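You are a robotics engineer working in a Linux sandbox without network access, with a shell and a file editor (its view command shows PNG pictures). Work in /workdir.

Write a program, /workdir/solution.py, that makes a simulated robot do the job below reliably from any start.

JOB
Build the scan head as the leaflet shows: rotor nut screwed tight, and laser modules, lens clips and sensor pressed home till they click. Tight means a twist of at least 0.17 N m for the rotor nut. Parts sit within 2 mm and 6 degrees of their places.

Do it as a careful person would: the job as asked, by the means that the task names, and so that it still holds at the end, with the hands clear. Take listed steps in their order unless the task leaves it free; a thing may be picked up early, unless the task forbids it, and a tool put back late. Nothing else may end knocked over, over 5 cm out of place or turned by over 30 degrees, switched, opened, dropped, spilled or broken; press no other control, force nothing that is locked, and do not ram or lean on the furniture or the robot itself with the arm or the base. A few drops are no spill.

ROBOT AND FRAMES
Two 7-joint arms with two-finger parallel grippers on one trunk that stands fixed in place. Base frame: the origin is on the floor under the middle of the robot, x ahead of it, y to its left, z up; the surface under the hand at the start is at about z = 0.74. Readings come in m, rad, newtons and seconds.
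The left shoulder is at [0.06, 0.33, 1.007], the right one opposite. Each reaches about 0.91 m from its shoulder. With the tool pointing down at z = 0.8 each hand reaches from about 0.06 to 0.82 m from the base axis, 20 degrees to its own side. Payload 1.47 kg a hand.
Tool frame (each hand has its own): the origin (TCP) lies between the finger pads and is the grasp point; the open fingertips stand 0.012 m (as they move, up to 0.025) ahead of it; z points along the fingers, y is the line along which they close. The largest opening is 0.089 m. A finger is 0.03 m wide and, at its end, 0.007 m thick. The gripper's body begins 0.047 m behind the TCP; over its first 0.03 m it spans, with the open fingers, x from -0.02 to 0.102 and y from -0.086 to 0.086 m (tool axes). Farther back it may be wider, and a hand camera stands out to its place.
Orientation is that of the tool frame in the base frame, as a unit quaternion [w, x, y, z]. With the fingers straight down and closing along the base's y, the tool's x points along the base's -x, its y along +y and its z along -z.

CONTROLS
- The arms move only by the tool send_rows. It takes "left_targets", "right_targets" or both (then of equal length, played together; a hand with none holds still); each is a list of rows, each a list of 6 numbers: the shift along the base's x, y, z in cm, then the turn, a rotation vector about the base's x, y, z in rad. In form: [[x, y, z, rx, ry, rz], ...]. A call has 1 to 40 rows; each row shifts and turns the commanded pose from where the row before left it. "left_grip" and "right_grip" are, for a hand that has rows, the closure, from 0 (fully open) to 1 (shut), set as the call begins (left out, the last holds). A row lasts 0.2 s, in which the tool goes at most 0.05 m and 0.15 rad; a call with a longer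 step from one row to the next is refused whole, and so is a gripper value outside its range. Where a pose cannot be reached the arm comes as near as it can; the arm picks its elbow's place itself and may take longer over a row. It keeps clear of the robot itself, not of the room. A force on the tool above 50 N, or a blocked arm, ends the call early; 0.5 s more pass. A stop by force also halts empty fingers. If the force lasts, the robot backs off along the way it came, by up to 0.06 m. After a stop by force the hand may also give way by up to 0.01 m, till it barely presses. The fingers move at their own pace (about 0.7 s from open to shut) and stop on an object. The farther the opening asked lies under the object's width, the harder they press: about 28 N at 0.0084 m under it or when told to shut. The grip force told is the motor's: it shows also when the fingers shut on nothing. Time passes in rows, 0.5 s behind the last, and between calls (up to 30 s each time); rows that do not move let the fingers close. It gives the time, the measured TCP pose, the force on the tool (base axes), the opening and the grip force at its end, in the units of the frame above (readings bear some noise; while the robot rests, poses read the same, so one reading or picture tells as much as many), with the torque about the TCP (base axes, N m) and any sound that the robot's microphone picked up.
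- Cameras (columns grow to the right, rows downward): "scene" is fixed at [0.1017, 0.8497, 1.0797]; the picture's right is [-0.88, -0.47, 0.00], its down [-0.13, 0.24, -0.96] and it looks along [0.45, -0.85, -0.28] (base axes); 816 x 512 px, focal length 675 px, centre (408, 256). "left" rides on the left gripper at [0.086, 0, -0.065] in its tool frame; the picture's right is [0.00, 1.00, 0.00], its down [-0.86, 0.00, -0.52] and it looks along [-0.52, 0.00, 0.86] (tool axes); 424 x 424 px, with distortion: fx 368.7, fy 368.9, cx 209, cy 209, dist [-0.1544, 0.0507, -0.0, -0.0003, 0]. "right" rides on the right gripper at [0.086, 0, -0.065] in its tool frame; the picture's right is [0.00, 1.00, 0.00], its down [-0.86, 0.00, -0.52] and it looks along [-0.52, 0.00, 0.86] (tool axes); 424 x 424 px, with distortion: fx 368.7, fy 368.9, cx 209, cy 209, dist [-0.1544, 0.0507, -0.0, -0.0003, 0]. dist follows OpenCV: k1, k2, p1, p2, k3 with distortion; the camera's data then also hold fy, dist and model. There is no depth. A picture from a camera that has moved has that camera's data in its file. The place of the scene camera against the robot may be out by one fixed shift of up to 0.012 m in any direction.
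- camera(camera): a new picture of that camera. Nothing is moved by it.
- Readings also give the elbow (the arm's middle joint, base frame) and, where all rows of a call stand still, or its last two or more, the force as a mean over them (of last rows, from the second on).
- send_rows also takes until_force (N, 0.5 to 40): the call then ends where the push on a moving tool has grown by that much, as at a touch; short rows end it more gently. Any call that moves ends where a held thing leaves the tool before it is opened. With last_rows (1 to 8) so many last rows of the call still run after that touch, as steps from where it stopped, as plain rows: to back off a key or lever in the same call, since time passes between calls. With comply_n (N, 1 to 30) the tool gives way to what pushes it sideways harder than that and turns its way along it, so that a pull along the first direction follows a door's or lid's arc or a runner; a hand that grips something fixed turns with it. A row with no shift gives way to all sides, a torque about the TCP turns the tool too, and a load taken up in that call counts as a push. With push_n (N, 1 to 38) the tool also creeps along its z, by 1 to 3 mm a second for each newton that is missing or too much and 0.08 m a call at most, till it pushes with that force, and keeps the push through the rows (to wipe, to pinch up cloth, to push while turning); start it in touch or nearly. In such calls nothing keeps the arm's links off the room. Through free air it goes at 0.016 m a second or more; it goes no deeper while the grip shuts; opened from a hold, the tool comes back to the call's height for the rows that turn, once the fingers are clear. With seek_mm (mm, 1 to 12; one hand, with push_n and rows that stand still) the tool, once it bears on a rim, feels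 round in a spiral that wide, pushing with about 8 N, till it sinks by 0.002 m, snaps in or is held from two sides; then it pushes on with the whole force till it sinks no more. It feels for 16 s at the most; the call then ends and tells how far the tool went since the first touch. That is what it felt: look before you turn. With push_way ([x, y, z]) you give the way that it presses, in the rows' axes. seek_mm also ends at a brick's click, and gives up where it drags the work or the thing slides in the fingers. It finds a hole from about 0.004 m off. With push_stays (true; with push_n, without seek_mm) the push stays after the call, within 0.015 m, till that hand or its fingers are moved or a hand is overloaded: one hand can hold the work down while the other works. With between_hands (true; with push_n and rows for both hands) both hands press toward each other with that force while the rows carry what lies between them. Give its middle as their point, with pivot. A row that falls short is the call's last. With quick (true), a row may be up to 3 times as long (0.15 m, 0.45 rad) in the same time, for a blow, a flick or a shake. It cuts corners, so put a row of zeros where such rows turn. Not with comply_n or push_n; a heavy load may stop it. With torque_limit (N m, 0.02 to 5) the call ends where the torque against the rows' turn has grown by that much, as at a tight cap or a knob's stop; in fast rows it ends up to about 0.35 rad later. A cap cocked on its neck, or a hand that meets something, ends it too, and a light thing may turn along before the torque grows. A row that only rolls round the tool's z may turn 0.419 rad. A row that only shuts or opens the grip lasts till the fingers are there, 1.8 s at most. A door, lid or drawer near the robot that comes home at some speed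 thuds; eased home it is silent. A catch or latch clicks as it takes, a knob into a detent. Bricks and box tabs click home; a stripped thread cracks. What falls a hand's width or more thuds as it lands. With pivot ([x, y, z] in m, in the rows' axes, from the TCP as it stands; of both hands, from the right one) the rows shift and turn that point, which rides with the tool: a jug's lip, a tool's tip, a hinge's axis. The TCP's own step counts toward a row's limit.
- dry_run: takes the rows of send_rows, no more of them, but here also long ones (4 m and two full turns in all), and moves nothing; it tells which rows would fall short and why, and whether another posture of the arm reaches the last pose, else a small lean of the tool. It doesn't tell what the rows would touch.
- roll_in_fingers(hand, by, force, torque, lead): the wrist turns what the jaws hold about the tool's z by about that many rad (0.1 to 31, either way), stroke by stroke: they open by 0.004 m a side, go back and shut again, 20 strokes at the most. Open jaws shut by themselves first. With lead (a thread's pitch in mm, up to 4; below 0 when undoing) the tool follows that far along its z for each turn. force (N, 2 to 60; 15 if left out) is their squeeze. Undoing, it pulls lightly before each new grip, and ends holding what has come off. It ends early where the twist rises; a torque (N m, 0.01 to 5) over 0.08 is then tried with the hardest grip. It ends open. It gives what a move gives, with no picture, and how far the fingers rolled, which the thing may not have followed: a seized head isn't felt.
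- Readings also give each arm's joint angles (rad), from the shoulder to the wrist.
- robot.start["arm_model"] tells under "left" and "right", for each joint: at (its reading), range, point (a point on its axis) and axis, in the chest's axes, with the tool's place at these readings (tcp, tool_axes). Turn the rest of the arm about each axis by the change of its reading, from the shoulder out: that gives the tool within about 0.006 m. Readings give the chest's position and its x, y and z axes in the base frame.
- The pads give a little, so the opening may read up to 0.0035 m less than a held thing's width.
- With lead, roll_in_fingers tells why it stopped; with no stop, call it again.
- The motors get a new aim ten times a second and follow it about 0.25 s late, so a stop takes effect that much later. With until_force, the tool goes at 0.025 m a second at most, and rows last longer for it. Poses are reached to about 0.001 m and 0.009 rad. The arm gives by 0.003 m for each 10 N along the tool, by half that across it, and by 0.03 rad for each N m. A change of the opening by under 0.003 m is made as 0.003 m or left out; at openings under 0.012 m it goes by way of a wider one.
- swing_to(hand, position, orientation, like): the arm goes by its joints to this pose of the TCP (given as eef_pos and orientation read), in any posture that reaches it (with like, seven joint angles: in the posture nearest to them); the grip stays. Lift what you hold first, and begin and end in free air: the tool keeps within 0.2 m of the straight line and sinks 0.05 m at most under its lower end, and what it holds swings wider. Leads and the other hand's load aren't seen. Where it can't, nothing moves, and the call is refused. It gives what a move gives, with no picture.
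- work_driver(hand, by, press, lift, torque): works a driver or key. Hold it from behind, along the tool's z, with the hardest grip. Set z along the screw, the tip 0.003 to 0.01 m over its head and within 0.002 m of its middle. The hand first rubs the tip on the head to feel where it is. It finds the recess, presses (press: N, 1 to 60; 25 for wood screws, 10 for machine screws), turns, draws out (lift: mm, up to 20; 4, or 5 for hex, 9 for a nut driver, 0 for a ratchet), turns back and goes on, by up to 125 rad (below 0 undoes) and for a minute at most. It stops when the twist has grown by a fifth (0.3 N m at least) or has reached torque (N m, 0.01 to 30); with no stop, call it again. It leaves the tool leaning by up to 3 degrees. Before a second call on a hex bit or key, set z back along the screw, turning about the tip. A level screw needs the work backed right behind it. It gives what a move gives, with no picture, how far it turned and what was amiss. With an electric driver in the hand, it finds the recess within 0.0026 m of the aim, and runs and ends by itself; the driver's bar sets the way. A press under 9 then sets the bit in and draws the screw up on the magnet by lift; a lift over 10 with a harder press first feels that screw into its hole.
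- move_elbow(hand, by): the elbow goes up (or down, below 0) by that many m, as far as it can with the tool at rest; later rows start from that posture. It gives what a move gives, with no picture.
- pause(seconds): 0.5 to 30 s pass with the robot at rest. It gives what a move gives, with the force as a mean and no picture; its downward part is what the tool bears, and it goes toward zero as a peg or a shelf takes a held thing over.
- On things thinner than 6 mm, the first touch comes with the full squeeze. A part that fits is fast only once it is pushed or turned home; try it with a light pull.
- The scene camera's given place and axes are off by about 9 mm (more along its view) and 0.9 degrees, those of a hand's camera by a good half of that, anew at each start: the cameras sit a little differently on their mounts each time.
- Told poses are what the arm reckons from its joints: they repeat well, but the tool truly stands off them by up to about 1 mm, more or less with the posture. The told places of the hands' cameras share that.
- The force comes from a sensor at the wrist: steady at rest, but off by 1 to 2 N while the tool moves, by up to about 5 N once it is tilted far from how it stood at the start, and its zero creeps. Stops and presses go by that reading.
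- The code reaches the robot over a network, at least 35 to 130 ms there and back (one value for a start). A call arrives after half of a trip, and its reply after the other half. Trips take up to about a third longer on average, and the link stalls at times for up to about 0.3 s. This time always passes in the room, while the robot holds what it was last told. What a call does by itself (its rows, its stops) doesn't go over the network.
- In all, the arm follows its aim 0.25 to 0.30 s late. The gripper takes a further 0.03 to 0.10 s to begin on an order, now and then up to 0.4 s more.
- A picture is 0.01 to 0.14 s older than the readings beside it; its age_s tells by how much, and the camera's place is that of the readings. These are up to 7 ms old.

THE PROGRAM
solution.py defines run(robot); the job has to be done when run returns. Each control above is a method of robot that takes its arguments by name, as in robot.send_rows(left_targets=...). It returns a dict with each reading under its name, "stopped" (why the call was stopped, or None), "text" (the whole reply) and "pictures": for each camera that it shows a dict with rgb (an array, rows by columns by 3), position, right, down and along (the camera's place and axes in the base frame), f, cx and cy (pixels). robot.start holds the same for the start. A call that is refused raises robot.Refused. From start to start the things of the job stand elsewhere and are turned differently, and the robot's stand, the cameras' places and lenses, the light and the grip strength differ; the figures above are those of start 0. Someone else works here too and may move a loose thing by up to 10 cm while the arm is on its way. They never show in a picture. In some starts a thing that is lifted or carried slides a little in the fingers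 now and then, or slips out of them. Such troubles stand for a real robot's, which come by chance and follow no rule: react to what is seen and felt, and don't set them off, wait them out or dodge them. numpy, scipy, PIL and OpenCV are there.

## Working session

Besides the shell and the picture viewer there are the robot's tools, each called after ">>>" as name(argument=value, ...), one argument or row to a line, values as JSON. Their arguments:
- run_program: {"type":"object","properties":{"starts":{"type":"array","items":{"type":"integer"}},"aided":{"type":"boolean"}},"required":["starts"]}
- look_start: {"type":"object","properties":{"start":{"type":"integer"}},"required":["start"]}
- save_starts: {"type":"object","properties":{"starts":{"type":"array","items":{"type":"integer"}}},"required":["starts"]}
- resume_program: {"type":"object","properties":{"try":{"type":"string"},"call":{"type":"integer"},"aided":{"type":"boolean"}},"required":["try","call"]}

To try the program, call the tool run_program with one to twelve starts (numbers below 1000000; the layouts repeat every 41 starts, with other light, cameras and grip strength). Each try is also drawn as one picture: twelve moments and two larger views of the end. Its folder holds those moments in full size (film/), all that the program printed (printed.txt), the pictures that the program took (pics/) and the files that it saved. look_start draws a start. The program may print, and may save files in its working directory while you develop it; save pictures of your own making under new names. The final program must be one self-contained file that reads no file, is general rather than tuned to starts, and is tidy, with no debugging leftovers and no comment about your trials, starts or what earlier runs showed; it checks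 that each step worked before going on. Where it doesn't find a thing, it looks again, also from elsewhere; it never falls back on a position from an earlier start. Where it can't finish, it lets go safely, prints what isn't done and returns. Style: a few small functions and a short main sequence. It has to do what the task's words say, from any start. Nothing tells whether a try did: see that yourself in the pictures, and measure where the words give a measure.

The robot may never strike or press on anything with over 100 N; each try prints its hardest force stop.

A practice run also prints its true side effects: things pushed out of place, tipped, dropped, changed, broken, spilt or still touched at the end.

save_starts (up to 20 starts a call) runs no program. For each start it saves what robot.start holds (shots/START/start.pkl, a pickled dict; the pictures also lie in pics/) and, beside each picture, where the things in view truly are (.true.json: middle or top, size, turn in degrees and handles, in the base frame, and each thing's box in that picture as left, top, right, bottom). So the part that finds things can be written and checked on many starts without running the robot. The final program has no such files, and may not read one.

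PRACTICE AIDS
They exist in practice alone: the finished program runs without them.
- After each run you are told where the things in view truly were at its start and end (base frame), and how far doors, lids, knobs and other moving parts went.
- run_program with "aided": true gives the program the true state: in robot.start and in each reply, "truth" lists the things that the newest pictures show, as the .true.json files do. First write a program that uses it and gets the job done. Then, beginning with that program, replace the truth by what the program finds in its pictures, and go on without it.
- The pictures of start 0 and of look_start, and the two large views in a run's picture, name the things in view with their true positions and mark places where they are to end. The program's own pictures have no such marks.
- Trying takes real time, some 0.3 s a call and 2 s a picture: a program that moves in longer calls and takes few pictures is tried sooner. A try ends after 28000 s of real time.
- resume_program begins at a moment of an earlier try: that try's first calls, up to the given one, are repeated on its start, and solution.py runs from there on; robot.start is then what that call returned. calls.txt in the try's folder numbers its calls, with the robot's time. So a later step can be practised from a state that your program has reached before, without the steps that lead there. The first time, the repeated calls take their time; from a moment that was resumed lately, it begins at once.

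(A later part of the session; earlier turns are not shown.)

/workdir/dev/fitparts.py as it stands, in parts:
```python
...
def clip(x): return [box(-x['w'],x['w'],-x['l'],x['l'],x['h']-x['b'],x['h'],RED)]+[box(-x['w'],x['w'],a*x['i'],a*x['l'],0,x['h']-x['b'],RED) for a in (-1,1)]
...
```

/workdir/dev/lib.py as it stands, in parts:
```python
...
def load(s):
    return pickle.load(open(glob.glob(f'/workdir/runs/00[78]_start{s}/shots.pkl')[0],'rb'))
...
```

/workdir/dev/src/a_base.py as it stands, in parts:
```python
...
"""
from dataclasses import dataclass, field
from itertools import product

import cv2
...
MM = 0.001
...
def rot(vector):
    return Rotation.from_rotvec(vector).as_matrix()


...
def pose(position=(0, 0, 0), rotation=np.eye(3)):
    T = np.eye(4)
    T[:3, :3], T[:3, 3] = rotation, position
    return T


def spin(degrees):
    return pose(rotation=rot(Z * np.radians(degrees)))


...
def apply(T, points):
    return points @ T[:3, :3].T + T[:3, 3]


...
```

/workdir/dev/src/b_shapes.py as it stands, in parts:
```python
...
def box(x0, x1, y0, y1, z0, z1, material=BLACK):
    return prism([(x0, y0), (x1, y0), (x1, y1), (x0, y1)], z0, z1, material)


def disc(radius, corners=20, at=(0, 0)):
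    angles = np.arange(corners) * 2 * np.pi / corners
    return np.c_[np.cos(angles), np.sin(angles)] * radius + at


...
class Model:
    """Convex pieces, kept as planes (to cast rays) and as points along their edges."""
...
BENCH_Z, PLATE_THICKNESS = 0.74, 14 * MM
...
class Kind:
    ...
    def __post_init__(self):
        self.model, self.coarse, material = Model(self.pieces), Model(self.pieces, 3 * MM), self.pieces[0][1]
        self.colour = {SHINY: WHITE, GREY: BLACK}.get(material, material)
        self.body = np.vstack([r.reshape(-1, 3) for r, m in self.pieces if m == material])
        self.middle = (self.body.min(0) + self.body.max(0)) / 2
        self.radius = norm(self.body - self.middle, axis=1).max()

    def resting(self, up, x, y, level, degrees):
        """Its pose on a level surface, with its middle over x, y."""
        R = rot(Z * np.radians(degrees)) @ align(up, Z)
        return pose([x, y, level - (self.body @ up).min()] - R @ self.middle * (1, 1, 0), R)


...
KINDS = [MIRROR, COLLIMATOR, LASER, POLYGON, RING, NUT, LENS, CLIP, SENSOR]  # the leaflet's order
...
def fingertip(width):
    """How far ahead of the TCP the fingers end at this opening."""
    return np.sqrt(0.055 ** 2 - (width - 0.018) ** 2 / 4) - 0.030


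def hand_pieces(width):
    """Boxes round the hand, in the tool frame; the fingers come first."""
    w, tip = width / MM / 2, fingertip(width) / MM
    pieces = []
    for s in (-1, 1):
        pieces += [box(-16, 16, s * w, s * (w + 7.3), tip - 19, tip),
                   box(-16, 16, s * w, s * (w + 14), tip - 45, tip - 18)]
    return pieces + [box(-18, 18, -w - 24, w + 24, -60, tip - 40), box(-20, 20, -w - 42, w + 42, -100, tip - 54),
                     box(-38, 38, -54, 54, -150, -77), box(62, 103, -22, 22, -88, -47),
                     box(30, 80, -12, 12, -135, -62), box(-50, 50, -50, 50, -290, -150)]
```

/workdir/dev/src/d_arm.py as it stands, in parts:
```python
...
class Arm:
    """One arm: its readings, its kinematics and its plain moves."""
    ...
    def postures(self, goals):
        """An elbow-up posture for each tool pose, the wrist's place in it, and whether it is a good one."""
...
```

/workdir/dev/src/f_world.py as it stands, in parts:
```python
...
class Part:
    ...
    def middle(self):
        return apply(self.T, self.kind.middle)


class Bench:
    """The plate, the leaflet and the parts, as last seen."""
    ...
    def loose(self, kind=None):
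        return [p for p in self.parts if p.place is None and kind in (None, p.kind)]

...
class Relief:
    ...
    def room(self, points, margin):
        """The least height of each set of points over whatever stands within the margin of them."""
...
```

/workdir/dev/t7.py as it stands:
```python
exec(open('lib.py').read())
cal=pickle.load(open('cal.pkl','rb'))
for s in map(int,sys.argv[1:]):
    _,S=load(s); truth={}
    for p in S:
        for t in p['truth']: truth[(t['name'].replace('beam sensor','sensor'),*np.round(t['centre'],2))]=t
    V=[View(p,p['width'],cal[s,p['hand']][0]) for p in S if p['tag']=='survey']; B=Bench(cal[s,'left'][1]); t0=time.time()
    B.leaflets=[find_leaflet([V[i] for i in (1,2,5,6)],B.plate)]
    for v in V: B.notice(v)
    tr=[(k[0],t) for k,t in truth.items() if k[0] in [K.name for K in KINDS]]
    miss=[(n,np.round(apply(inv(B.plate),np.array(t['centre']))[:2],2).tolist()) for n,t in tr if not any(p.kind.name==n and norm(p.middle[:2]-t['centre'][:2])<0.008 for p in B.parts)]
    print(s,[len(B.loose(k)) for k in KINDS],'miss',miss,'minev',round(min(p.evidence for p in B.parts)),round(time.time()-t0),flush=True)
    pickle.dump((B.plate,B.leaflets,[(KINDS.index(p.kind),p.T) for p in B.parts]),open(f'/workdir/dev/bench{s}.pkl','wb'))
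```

```bash
cd /workdir
cat > dev/src/g_plan.py <<'E'


# ---------------------------------------------------------------- choosing holds

GAP = 5 * MM  # between an open finger and the part


@dataclass(eq=False)
class Hold:
    G: np.ndarray  # the tool's pose in the part's frame
    width: float
    cost: float
    fitting: bool


@cache
def hand_points(width, gap=GAP):
    """Points all over the fingers, from shut on this width to open, and over the rest of the hand."""
    def filled(pieces, spacing):
        points = []
        for rings, _ in pieces:
            low, high = rings.min((0, 1)), rings.max((0, 1))
            grid = np.array(list(product(*map(np.linspace, low, high, ((high - low) / spacing + 2).astype(int)))))
            points.append(grid[((grid == low) | (grid == high)).any(1)])
        return np.vstack(points)

    pieces = hand_pieces(width, gap)
    return filled(pieces[:4], 7 * MM), filled(pieces[4:], 22 * MM)


def best_hold(kind, y, z, margins, fitting):
    """The deepest hold with these tool axes that keeps the fingers off each (up, margin) support."""
    x, points = np.cross(y, z), kind.outline
    low, high = (points @ y).min(), (points @ y).max()
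    u, v = np.mgrid[-16:17, -16:17].reshape(2, -1, 1) * MM
    tips = kind.middle + y * ((low + high) / 2 - kind.middle @ y) + u * x + v * z
    depth = np.min([np.minimum((tips @ z)[:, None] - MM - face @ z, 15 * MM - abs((tips @ x)[:, None] - face @ x)).max(1)
                    for face in (points[points @ y < low + 0.6 * MM], points[points @ y > high - 0.6 * MM])], 0)
    worth = depth - 0.2 * abs(u[:, 0]) - 0.01 * v[:, 0]
    for up, margin in margins:
        worth[tips @ up - 16 * MM * abs(x @ up) < (points @ up).min() + margin * MM] = -1
    best = worth.argmax()
    G = pose(tips[best] - z * fingertip(high - low), np.array([x, y, z]).T)
    return Hold(G, round(high - low, 4), 0.6 - 40 * depth[best], fitting) if worth[best] > 2 * MM else None


@cache
def holds(kind):
    """The ways to take a part: to fit it, to carry it as it rests, and to turn it to another rest."""
    found = []
    for number, line in enumerate(kind.grips):
        for y, quarter, degrees in product((line, -line), range(4), (-25, -12, 0, 12, 25, 45)):
            z = rot(y * np.radians(90 * quarter + degrees)) @ (X if abs(y[2]) > 0.5 else -Z)
            ups = [(up, 2) for up in kind.rests + kind.falls if up @ z < -0.4 and abs(up @ y) < 0.1]
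            if number < kind.fitting and z[2] < -0.999:
                found.append(best_hold(kind, y, z, [(Z, kind.bare)], True))
            else:
                found += [best_hold(kind, y, z, [up], False) for up in ups]
            if len(ups) == 2:
                found.append(best_hold(kind, y, z, [(up, 3) for up, _ in ups], False))
    return [hold for hold in found if hold]


def moved(poses, points):
    return points @ poses[:, :3, :3].transpose(0, 2, 1) + poses[:, None, :3, 3]


def hold_costs(arms, kind, poses, relief):
    """For each pose of a part, each arm and each hold: how awkward it is; infinite if it can't be done."""
    costs, tried = np.full((len(poses), len(arms), len(holds(kind))), np.inf), []
    for h, hold in enumerate(holds(kind)):
        tools, (fingers, hand) = poses @ hold.G, hand_points(hold.width)
        which = np.flatnonzero((tools[:, 2, 2] < -0.35) & (abs(tools[:, 2, 1]) < 0.15))
        which = which[relief.room(moved(tools[which], fingers), 1.5 * MM) > 0.3 * MM]
        which = which[relief.room(moved(tools[which], hand), 9 * MM) > 3 * MM]
        tight = relief.room(moved(tools[which], fingers), 4.5 * MM) < 0
        tried += [(p, h, tools[p], hold.cost + 0.7 * t + 0.6 * np.arccos(-tools[p, 2, 2].clip(-1))) for p, t in zip(which, tight)]
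    if tried:
        p, h, tools, cost = map(np.array, zip(*tried))
        for a, arm in enumerate(arms):
            _, wrists, good = arm.postures(tools)
            good &= relief.room(wrists[:, None], 0.06) > 0.06
            costs[p[good], a, h[good]] = cost[good]
    return costs


def spare_poses(kind, plate, relief, seed):
    """Poses in which a part could be left on the bench for a new hold."""
    chance, ups = np.random.default_rng(seed), [Z] * 3 + kind.rests + kind.falls
    spots = apply(plate, chance.uniform((-0.36, -0.155, 0), (0.32, 0.2, 0), (4000, 3)))
    rim = np.insert(np.vstack([disc(kind.radius + 0.008, 12), disc(0.012, 5)]), 2, -0.012, axis=1)
    spots = spots[relief.room(spots[:, None] + rim, 9 * MM) > 0][:300]
    return np.array([kind.resting(ups[chance.integers(len(ups))], x, y, BENCH_Z, chance.uniform(0, 360))
                     for x, y, _ in spots])


@dataclass
class Step:
    arm: Arm
    hold: Hold
    goal: np.ndarray  # where the part is to go
    place: int        # which of its places that is; None for a spot on the bench
    cost: float


def next_step(arms, bench, part):
    """The first move of the easiest way to bring a part into a free place; None if there is no way."""
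    kind, relief = part.kind, bench.relief(part)
    places = [(i, bench.plate @ T @ spin(360 * k / kind.folds)) for i, T in enumerate(kind.seats)
              for k in range(kind.folds) if not any(p.kind is kind and p.place == i for p in bench.parts)]
    numbers, goals = map(list, zip(*places))
    here = hold_costs(arms, kind, part.T[None], relief)[0]
    there = hold_costs(arms, kind, np.array(goals), relief) + [0 if h.fitting else np.inf for h in holds(kind)]
    for seed in range(3):
        if np.isfinite(here + there).any() or np.isinf(here).all():
            break
        spare = spare_poses(kind, bench.plate, relief, seed)
        costs = hold_costs(arms, kind, spare, relief)
        detour = 1.5 + norm(spare[:, :2, 3] - goals[0][:2, 3], axis=1)
        onward = there.min(0)
        for _ in range(3):
            stop = costs + ((costs + onward).min((1, 2)) + detour)[:, None, None]
            onward = np.minimum(onward, stop.min(0))
        numbers, goals, there = numbers + [None] * len(spare), goals + list(spare), np.vstack([there, stop])
    total = here + there + norm(np.array(goals)[:, :2, 3] - part.middle[:2], axis=1)[:, None, None]
    g, a, h = np.unravel_index(total.argmin(), total.shape)
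    return Step(arms[a], holds(kind)[h], goals[g], numbers[g], total.min()) if np.isfinite(total.min()) else None
E
python - <<'E'
s=open('/workdir/dev/src/b_shapes.py').read()
s=s.replace('''def hand_pieces(width):
    """Boxes round the hand, in the tool frame; the fingers come first."""
    w, tip = width / MM / 2, fingertip(width) / MM
    pieces = []
    for s in (-1, 1):
        pieces += [box(-16, 16, s * w, s * (w + 7.3), tip - 19, tip),
                   box(-16, 16, s * w, s * (w + 14), tip - 45, tip - 18)]
''','''def hand_pieces(width, gap=0):
    """Boxes round the hand as it opens from this width by a gap a side, in the tool frame; fingers first."""
    shut, w, tip = width / MM / 2, (width / 2 + gap) / MM, fingertip(width) / MM
    pieces = []
    for s in (-1, 1):
        pieces += [box(-16, 16, s * shut, s * (w + 7.3), tip - 19, tip),
                   box(-16, 16, s * shut, s * (w + 14), tip - 45, tip - 18)]
''')
s=s.replace('''        self.body = np.vstack([r.reshape(-1, 3) for r, m in self.pieces if m == material])
''','''        body = Model([piece for piece in self.pieces if piece[1] == material], MM)
        self.body, self.outline = body.corners, np.vstack([body.corners, body.points])
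''')
open('/workdir/dev/src/b_shapes.py','w').write(s)
s=open('/workdir/dev/src/a_base.py').read()
s=s.replace("from dataclasses import dataclass, field\n","from dataclasses import dataclass\nfrom functools import cache\n")
open('/workdir/dev/src/a_base.py','w').write(s)
E
cat > dev/t9.py <<'E'
exec(open('lib.py').read())
class R: pass
if len(sys.argv)==1:
  for k in KINDS:
    t=time.time(); H=holds(k); print(k.name,len(H),round(time.time()-t,1),[(h.width,round(h.cost,2),np.round(h.G[:3,3]*1e3,1).tolist()) for h in H if h.fitting][:4:2],[len(p) for p in hand_points(H[0].width)])
for s in map(int,sys.argv[1:]):
    r=R(); r.start=pickle.load(open(f'../shots/{s}/start.pkl','rb')); arms=[Arm(r,'left'),Arm(r,'right')]
    P,Lf,parts=pickle.load(open(f'bench{s}.pkl','rb')); B=Bench(P); B.leaflets=Lf; B.parts=[Part(KINDS[i],T) for i,T in parts]; out=[]; t0=time.time(); n=0
    for k in KINDS:
        for p in B.loose(k)[:len(k.seats)]:
            w=k.name[:4]+':'
            for i in range(6):
                st=next_step(arms,B,p)
                if st is None: w+='FAIL'; break
                lean=lambda T:round(np.degrees(np.arccos(-(T@st.hold.G)[2,2].clip(-1))))
                w+=st.arm.side[0]+(f'({lean(p.T)},{lean(st.goal)})' if lean(p.T) or lean(st.goal) else ''); p.T=st.goal; p.place=st.place; n+=1
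                if p.place is not None: break
            out.append(w)
    print(s,n,round(time.time()-t0),' '.join(out),flush=True)
E
cd dev; . ./env.sh; python t9.py;  (python t9.py 0 1 2 3 4 5 &  python t9.py 6 7 8 9 10 11; wait) 2>&1 | tail -20
```

```text
beam mirror 138 0.4 [(np.float64(0.012), np.float64(0.02), [0.0, 0.0, 42.9])] [320, 526]
collimator lens 174 0.6 [(np.float64(0.024), np.float64(0.08), [0.0, 0.0, 41.8]), (np.float64(0.0126), np.float64(0.04), [0.0, 0.0, 41.8])] [320, 538]
laser module 228 0.7 [(np.float64(0.02), np.float64(0.04), [0.0, 0.0, 40.0])] [320, 538]
polygon mirror 72 0.2 [(np.float64(0.0499), np.float64(0.24), [0.0, 0.0, 24.6]), (np.float64(0.0499), np.float64(0.24), [0.0, 0.0, 24.6])] [320, 546]
clamp ring 48 0.3 [(np.float64(0.0262), np.float64(0.41), [0.0, 0.0, 26.7]), (np.float64(0.0262), np.float64(0.41), [-0.0, -0.0, 26.7])] [320, 538]
rotor nut 144 0.4 [(np.float64(0.0234), np.float64(0.12), [0.0, 0.0, 27.9]), (np.float64(0.0234), np.float64(0.12), [0.0, 0.0, 27.9])] [320, 538]
long scan lens 36 0.3 [(np.float64(0.0238), np.float64(0.0), [0.0, 0.0, 34.9])] [320, 538]
lens clip 124 0.6 [(np.float64(0.03), np.float64(0.4), [0.0, 0.0, 36.6])] [320, 548]
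sensor 216 0.7 [(np.float64(0.018), np.float64(0.04), [0.0, 0.0, 40.0]), (np.float64(0.018), np.float64(0.04), [0.0, 0.0, 40.0])] [320, 538]
6 27 65 beam:l beam:l beam:r beam:l coll:l coll:l coll:l coll:r lase:r(25,65)l lase:l(25,65)l lase:r(65,25)l lase:r(25,65)l poly:r clam:r roto:r long:r lens:r(12,12)r(65,25)l lens:r(65,25)r sens:r(25,65)r
0 30 79 beam:l beam:l beam:l beam:l coll:l coll:l coll:l coll:r lase:l(25,65)l lase:l(25,65)l lase:l(12,12)l(65,25)l lase:l(25,65)l poly:l clam:l roto:l long:l lens:ll(65,25)l lens:lr(65,25)l sens:r(12,12)l(65,25)l
7 29 73 beam:l beam:l beam:l beam:l coll:l coll:l coll:l coll:r lase:r(25,65)l lase:r(25,65)l lase:l(65,25)l lase:l(65,25)l poly:r clam:r roto:r long:r lens:rr(65,25)r lens:rl(65,25)r sens:rr(25,65)r
1 31 92 beam:l beam:l beam:r beam:l coll:l coll:l(12,12)l coll:r coll:r(12,12)r lase:l(25,65)l lase:l(65,25)l lase:l(12,12)r(65,25)l lase:lr(65,25)l poly:r clam:r roto:r long:r lens:lr(65,25)l lens:l(65,25)r sens:r(25,65)r
8 32 86 beam:l beam:l beam:l beam:ll coll:l coll:l coll:l coll:l lase:ll(65,25)l lase:l(25,65)l lase:lr(25,65)l lase:lr(65,25)l poly:r clam:r roto:l long:l lens:l(65,25)l lens:rr(65,25)r sens:rr(25,65)l
2 32 80 beam:l beam:l beam:l(12,12)l beam:l(25,25)l coll:l coll:l coll:l coll:l(12,12)l lase:l(25,65)l lase:r(25,65)l lase:l(25,65)l lase:l(25,65)l poly:r clam:r roto:r long:r lens:ll(65,25)l lens:rl(65,25)l sens:rr(25,65)r
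9 32 84 beam:l beam:l beam:l beam:l coll:l coll:l(12,12)l coll:l coll:l lase:lr(25,65)l lase:l(65,25)l lase:ll(65,25)l lase:r(12,12)l(65,25)l poly:r clam:r roto:r long:r lens:l(65,25)r lens:rl(65,25)r sens:rl(25,65)r
3 30 61 beam:ll beam:l beam:r beam:l coll:l coll:l coll:l coll:l lase:r(25,65)l lase:l(25,65)l lase:l(25,65)l lase:ll(25,65)l poly:r clam:r roto:l long:l lens:lr(65,25)l lens:rl(65,25)l sens:r(25,65)l
10 29 60 beam:l beam:l beam:l beam:l coll:l coll:l coll:l coll:l lase:l(25,65)l lase:ll(65,25)l lase:l(65,25)l lase:l(25,65)l poly:r clam:r roto:r long:l(65,65)l lens:r(65,25)l lens:rl(65,25)l sens:r(25,65)r
4 29 75 beam:l beam:l beam:l beam:l coll:l coll:l coll:l coll:r lase:l(25,65)l lase:l(25,65)l lase:l(65,25)l(25,65)l lase:l(25,65)l poly:l clam:r roto:r long:r lens:rl(65,25)l lens:rl(65,25)l sens:l(25,65)l
11 29 66 beam:l beam:l beam:l beam:l coll:l coll:l coll:l coll:l lase:lr(65,25)l lase:l(25,65)l lase:l(25,65)l lase:r(25,65)l poly:r clam:r roto:r long:r lens:lr(65,25)l lens:rr(65,25)r sens:l(25,65)l
5 31 70 beam:l beam:l beam:l(12,12)l beam:l(12,12)l coll:l coll:l coll:l coll:l lase:r(65,25)l lase:ll(65,25)l lase:l(65,25)l lase:l(25,65)l poly:r clam:r roto:r long:r lens:rl(65,25)r lens:r(12,12)r(65,25)l sens:r(25,65)r
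```

```bash
cd /workdir; ls dev dev/src; wc -l dev/src/*.py; cat dev/env.sh
```

```text
dev:
bench0.pkl
bench1.pkl
bench10.pkl
bench11.pkl
bench2.pkl
bench3.pkl
bench4.pkl
bench5.pkl
bench6.pkl
bench7.pkl
bench8.pkl
bench9.pkl
cal.pkl
env.sh
exp1.py
explib.py
fitfing.py
fitparts.py
fitplate.py
geo.py
layouts.pkl
layouts.py
lib.py
mont.py
plate.pkl
src
t1.py
t2.py
t3.py
t4.py
t5.py
t6.py
t7.py
t8.py
t9.py
v0.py

dev/src:
a_base.py
b_shapes.py
c_sight.py
d_arm.py
e_find.py
f_world.py
g_plan.py
   75 dev/src/a_base.py
  204 dev/src/b_shapes.py
  183 dev/src/c_sight.py
   97 dev/src/d_arm.py
  109 dev/src/e_find.py
   78 dev/src/f_world.py
  127 dev/src/g_plan.py
  873 total
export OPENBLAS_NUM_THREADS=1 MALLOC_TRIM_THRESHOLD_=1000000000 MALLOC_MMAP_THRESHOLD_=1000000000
```

```bash
cd /workdir/dev; cat src/a_base.py src/b_shapes.py
```

```text
"""Builds the scan head: mirrors, collimators, lasers, rotor, long lens, clips and sensor.

Every part is found by fitting its shape to the hand cameras' pictures, stood upright if it
lies, lined up with its place by sight, and put in by feel. Poses are 4 x 4 matrices in the
base frame, in m; shapes are drawn in mm.
"""
from dataclasses import dataclass
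from functools import cache
from itertools import product

import cv2
import numpy as np
from numpy.linalg import inv, norm
from scipy.optimize import least_squares
from scipy.spatial.transform import Rotation

MM = 0.001
X, Y, Z = np.eye(3)


class Trouble(Exception):
    """A step did not work out."""


# ---------------------------------------------------------------- geometry

def rot(vector):
    return Rotation.from_rotvec(vector).as_matrix()


def rotvec(matrix):
    return Rotation.from_matrix(matrix).as_rotvec()


def pose(position=(0, 0, 0), rotation=np.eye(3)):
    T = np.eye(4)
    T[:3, :3], T[:3, 3] = rotation, position
    return T


def spin(degrees):
    return pose(rotation=rot(Z * np.radians(degrees)))


def raised(T, height):
    return pose(Z * height) @ T


def apply(T, points):
    return points @ T[:3, :3].T + T[:3, 3]


def unit(v):
    return v / np.maximum(norm(v, axis=-1, keepdims=True), 1e-12)


def nudged(T, twist):
    """T shifted and turned about its own origin, both in the outer frame's axes."""
    return pose(T[:3, 3] + twist[:3], rot(twist[3:]) @ T[:3, :3])


def offset(A, B):
    """The twist that nudges B into A."""
    return np.r_[A[:3, 3] - B[:3, 3], rotvec(A[:3, :3] @ B[:3, :3].T)]


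def align(a, b):
    """The least turn that takes the direction a to b."""
    axis = np.cross(a, b)
    return rot((unit(axis) if norm(axis) > 1e-9 else X) * np.arctan2(norm(axis), a @ b))


DOWN = np.diag([-1.0, 1.0, -1.0])
MOUNT = pose([0.086, 0, -0.065], rot(-Y * 0.5446) @ rot(Z * np.pi / 2))


# ---------------------------------------------------------------- shapes

BENCH, PLATE, WHITE, BLACK, RED, METAL, BRASS, SHINY, GREY = range(9)
TONES = np.array([  # colour under the room's amber light: of a side, and of a top
    [(205, 88, 30), (205, 88, 30)], [(190, 80, 35), (255, 190, 95)],
    [(215, 105, 52), (250, 190, 95)], [(50, 12, 14), (85, 25, 22)],
    [(175, 8, 12), (250, 25, 45)], [(220, 115, 45), (220, 115, 45)],
    [(200, 100, 35), (255, 180, 110)], [(255, 255, 255), (255, 255, 255)], [(60, 12, 12), (135, 38, 22)]], float)
UPRIGHT = (0, 2, 1)  # axes for an outline that is drawn in x and z


def prism(outline, low, high, material, axes=(0, 1, 2)):
    """A convex piece: two rings of corners and a material."""
    rings = np.zeros((2, len(outline), 3))
    rings[..., axes[:2]] = outline
    rings[..., axes[2]] = [[low], [high]]
    return rings * MM, material


def mirrored(*right_half):
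    """The outline that has these corners and their mirror images in x."""
    half = np.array(right_half, float)
    return np.vstack([half, half[::-1] * (-1, 1)])


def box(x0, x1, y0, y1, z0, z1, material=BLACK):
    return prism([(x0, y0), (x1, y0), (x1, y1), (x0, y1)], z0, z1, material)


def disc(radius, corners=20, at=(0, 0)):
    angles = np.arange(corners) * 2 * np.pi / corners
    return np.c_[np.cos(angles), np.sin(angles)] * radius + at


def grown(outline, by):
    along = unit(np.roll(outline, -1, 0) - outline)
    out = np.c_[along[:, 1], -along[:, 0]]
    before = np.roll(out, 1, 0)
    return outline + by * (out + before) / (1 + (out * before).sum(1))[:, None]


def placed(pieces, T):
    return [(apply(T, rings), material) for rings, material in pieces]


def socket(outline):
    inner, outer = grown(outline, 0.43), grown(outline, 3.8)
    return [prism([inner[i - 1], outer[i - 1], outer[i], inner[i]], 0, 7, BLACK)
            for i in range(len(outline))]


class Model:
    """Convex pieces, kept as planes (to cast rays) and as points along their edges."""

    def __init__(self, pieces, spacing=1.5 * MM):
        self.sides = np.array([rings.shape[1] + 2 for rings, _ in pieces])
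        self.planes = np.tile([0, 0, 0, 1.0], (len(pieces), self.sides.max(), 1))
        self.materials = np.array([material for _, material in pieces])
        self.middles = np.array([rings.mean((0, 1)) for rings, _ in pieces])
        self.radii = np.array([norm(r - r.mean((0, 1)), axis=2).max() for r, _ in pieces])
        self.hulls = [rings.reshape(-1, 3) for rings, _ in pieces]
        self.corners = np.vstack(self.hulls)
        starts, ends = [], []
        for planes, middle, ((a, b), _) in zip(self.planes, self.middles, pieces):
            cap = np.cross(a[1] - a[0], a[2] - a[0])
            normals = unit(np.vstack([np.cross(np.roll(a, -1, 0) - a, b - a), cap, cap]))
            on = np.vstack([a, a[0], b[0]])
            normals *= np.sign(((on - middle) * normals).sum(1))[:, None]
            planes[:len(on)] = np.c_[normals, (normals * on).sum(1)]
            starts += [a, b, a]
            ends += [np.roll(a, -1, 0), np.roll(b, -1, 0), b]
        starts, runs = np.vstack(starts), np.vstack(ends) - np.vstack(starts)
        counts = (norm(runs, axis=1) / spacing + 0.6).astype(int)
        edge = np.repeat(np.arange(len(runs)), counts)
        share = (np.arange(len(edge)) - (np.cumsum(counts) - counts)[edge] + 0.5) / counts[edge]
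        self.points = starts[edge] + runs[edge] * share[:, None]
        self.tangents = unit(runs[edge])


MIRROR_FOOT = mirrored((14, -6), (8, 6))
COLLIMATOR_FOOT = mirrored((12, -6), (12, 6))
LASER_FOOT = mirrored((10, -20), (10, 10.5), (5, 20))
SENSOR_FOOT = mirrored((9, -9), (9, 3), (3, 9))
LENS_BULGE = [(side * x, side * (6.9 + 5 * (1 - (x / 27.8) ** 2)))
              for side in (-1, 1) for x in np.linspace(-27.8, 27.8, 9)]
COLUMNS, SPINDLE = (-135, -85, -35, 15), (105, 62)
BENCH_Z, PLATE_THICKNESS = 0.74, 14 * MM


def seat(x, y, z=0, degrees=0):
    return pose(np.array([x, y, z]) * MM) @ spin(degrees)


@dataclass(eq=False)
class Kind:
    """A sort of part. Its frame stands in the middle of its foot, z up."""
    name: str
    pieces: list       # the body comes first
    seats: list        # its places on the plate
    folds: int         # how many turns about z look the same
    rests: list        # the directions that are up when it is laid out
    falls: list        # others that can be up after a fall
    grips: list        # lines to shut the fingers along, those good for fitting first
    fitting: int       # how many of the grips are good for fitting
    bare: float        # mm of its foot that the fingers leave free while fitting
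    entry: float       # mm above its place at which it meets the rim or the shaft
    clicks: bool = False

    def __post_init__(self):
        self.model, self.coarse, material = Model(self.pieces), Model(self.pieces, 3 * MM), self.pieces[0][1]
        self.colour = {SHINY: WHITE, GREY: BLACK}.get(material, material)
        body = Model([piece for piece in self.pieces if piece[1] == material], MM)
        self.body, self.outline = body.corners, np.vstack([body.corners, body.points])
        self.middle = (self.body.min(0) + self.body.max(0)) / 2
        self.radius = norm(self.body - self.middle, axis=1).max()

    def resting(self, up, x, y, level, degrees):
        """Its pose on a level surface, with its middle over x, y."""
        R = rot(Z * np.radians(degrees)) @ align(up, Z)
        return pose([x, y, level - (self.body @ up).min()] - R @ self.middle * (1, 1, 0), R)


MIRROR = Kind("beam mirror", [
    prism(MIRROR_FOOT, 0, 34, WHITE), box(-10.9, 10.9, -5.1, -3.1, 34, 34.6),
    box(-10.4, 10.4, -6.7, -6, 10.7, 31.1), box(-8.9, 8.9, -6.8, -6, 12.2, 29.6, METAL),
    *[prism(disc(2.3, 8, (x, 24.5)), 6, 6.8, BLACK, UPRIGHT) for x in (-4, 4)]],
    [seat(x, 45, 0, 45) for x in COLUMNS], 1, [Z], [-Z, Y, -Y], [Y, X, Z], 1, 17, 7)
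COLLIMATOR = Kind("collimator lens", [
    prism(mirrored((12, 0), (12, 31), (11.2, 31.8)), -6, 6, BLACK, UPRIGHT),
    prism(disc(8.6, 16, (0, 22)), -6.2, 6.2, METAL, UPRIGHT),
    prism(disc(7, 16, (0, 22)), -6.3, 6.3, BLACK, UPRIGHT)],
    [seat(x, -10) for x in COLUMNS], 2, [Z], [-Z, Y, X], [X, Y, Z], 2, 16, 7)
LASER = Kind("laser module", [
    prism(LASER_FOOT, 0, 30, RED), prism(disc(3.1, 8) @ rot(Z * np.pi / 8)[:2, :2] + (0, 22), 20, 22.5, BRASS, UPRIGHT),
    box(-7.9, 7.9, -15, 7, 30, 30.2, WHITE),
    prism([(-6.5, -6.6), (6.5, -6.6), (0, 5.5)], 30, 30.3, BLACK)],
    [seat(x, -70) for x in COLUMNS], 1, [Z, X, -X], [-Z, Y], [X, Y, Z], 1, 14, 7, True)
POLYGON = Kind("polygon mirror", [
    prism(disc(27, 8), 0, 12, SHINY), prism(disc(19.6, 32), -0.1, 12.2, WHITE),
    prism(disc(4.3, 16), -0.2, 12.3, BLACK)],
    [seat(*SPINDLE, 13.5)], 8, [Z], [], [rot(Z * np.pi / 8 * k) @ X for k in (1, 3, 5, 7)], 4, 2, 32)
AROUND = [rot(Z * np.pi / 6 * k) @ X for k in range(6)]
RING = Kind("clamp ring", [prism(disc(13.1, 24), 0, 7.7, GREY), prism(disc(4.5, 16), -0.1, 7.8, BLACK)],
            [seat(*SPINDLE, 25.5)], 12, [Z], [X], AROUND + [Z], 6, 1.5, 20)
NUT = Kind("rotor nut", [prism(disc(11.7, 24), 0, 16, WHITE), prism(disc(4.5, 16), -0.1, 16.1, BLACK)],
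           [seat(*SPINDLE, 33.5)], 12, [Z], [X], AROUND + [Z], 6, 3, 12)
LENS = Kind("long scan lens", [box(-45, 45, -6.9, 6.9, 0, 26, WHITE), prism(LENS_BULGE, 0, 26, WHITE)],
            [seat(100, -22)], 2, [Z], [Y], [Y, Z], 1, 9, 25.6)
CLIP = Kind("lens clip", [
    box(-7, 7, -15, 15, 13.9, 17.8, RED), box(-7, 7, -15, -11.7, 0, 13.9, RED),
    box(-7, 7, 11.7, 15, 0, 13.9, RED)],
    [seat(x, -22, 12.1) for x in (60, 140)], 2, [Z, X], [-Z, Y], [Y, X], 1, 11.7, 13.5, True)
SENSOR = Kind("sensor", [
    prism(SENSOR_FOOT, 0, 30, WHITE), box(-1.7, 1.7, 9, 9.7, 13, 26),
    prism([(-4.8, -4.8), (4.8, -4.8), (0, 5.5)], 30, 30.3, BLACK)],
    [seat(143, -82)], 1, [Z, X, -X], [-Z, Y], [X, Y, Z], 2, 14, 7, True)
KINDS = [MIRROR, COLLIMATOR, LASER, POLYGON, RING, NUT, LENS, CLIP, SENSOR]  # the leaflet's order


def plate_model():
    pieces = [box(-164.2, 164.2, -104.2, 104.2, -14, 0, PLATE),
              prism(disc(19.9, 32, SPINDLE), 0, 13.4, BLACK), prism(disc(4, 12, SPINDLE), 13.4, 45.5, METAL)]
    for kind, foot in ((MIRROR, MIRROR_FOOT), (COLLIMATOR, COLLIMATOR_FOOT),
                       (LASER, LASER_FOOT), (SENSOR, SENSOR_FOOT)):
        for place in kind.seats:
            pieces += placed(socket(foot), place)
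    bracket = [box(45.45, 50.3, -11.4, 11.4, 0, 25.6)]
    for s in (-1, 1):
        bracket += [box(29.7, 50.3, s * 7.3, s * 11.4, 0, 25.6),
                    *[box(x, x + 2.7, s * 11.4, s * 14.2, 0, 22.8) for x in (29.7, 47.6)]]
    return Model(pieces + placed(bracket, LENS.seats[0]) + placed(bracket, LENS.seats[0] @ spin(180)), 2 * MM)


BASE_PLATE = plate_model()


def leaning_card(x0, x1, y):
    """The room that a leaflet on its stand takes, in slices, from its lower edge back."""
    return [box(x0, x1, y + d, y + d + 10, -14, min(1.75 * d + 8, 255)) for d in range(0, 170, 10)]


LEAFLET = Model(leaning_card(-215, 215, -2), 1)
FURNITURE = Model([  # what stands fixed round the plate: a tray, a rig, another leaflet, the next table's work
    box(368, 492, -62, 62, -14, 22), box(512, 800, -100, 100, -14, 250), *leaning_card(365, 800, 190),
    box(-540, -460, -40, 170, -14, 50), box(-800, -540, -200, 400, -14, 200)], 1)


def fingertip(width):
    """How far ahead of the TCP the fingers end at this opening."""
    return np.sqrt(0.055 ** 2 - (width - 0.018) ** 2 / 4) - 0.030


def hand_pieces(width, gap=0):
    """Boxes round the hand as it opens from this width by a gap a side, in the tool frame; fingers first."""
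    shut, w, tip = width / MM / 2, (width / 2 + gap) / MM, fingertip(width) / MM
    pieces = []
    for s in (-1, 1):
        pieces += [box(-16, 16, s * shut, s * (w + 7.3), tip - 19, tip),
                   box(-16, 16, s * shut, s * (w + 14), tip - 45, tip - 18)]
    return pieces + [box(-18, 18, -w - 24, w + 24, -60, tip - 40), box(-20, 20, -w - 42, w + 42, -100, tip - 54),
                     box(-38, 38, -54, 54, -150, -77), box(62, 103, -22, 22, -88, -47),
                     box(30, 80, -12, 12, -135, -62), box(-50, 50, -50, 50, -290, -150)]
```

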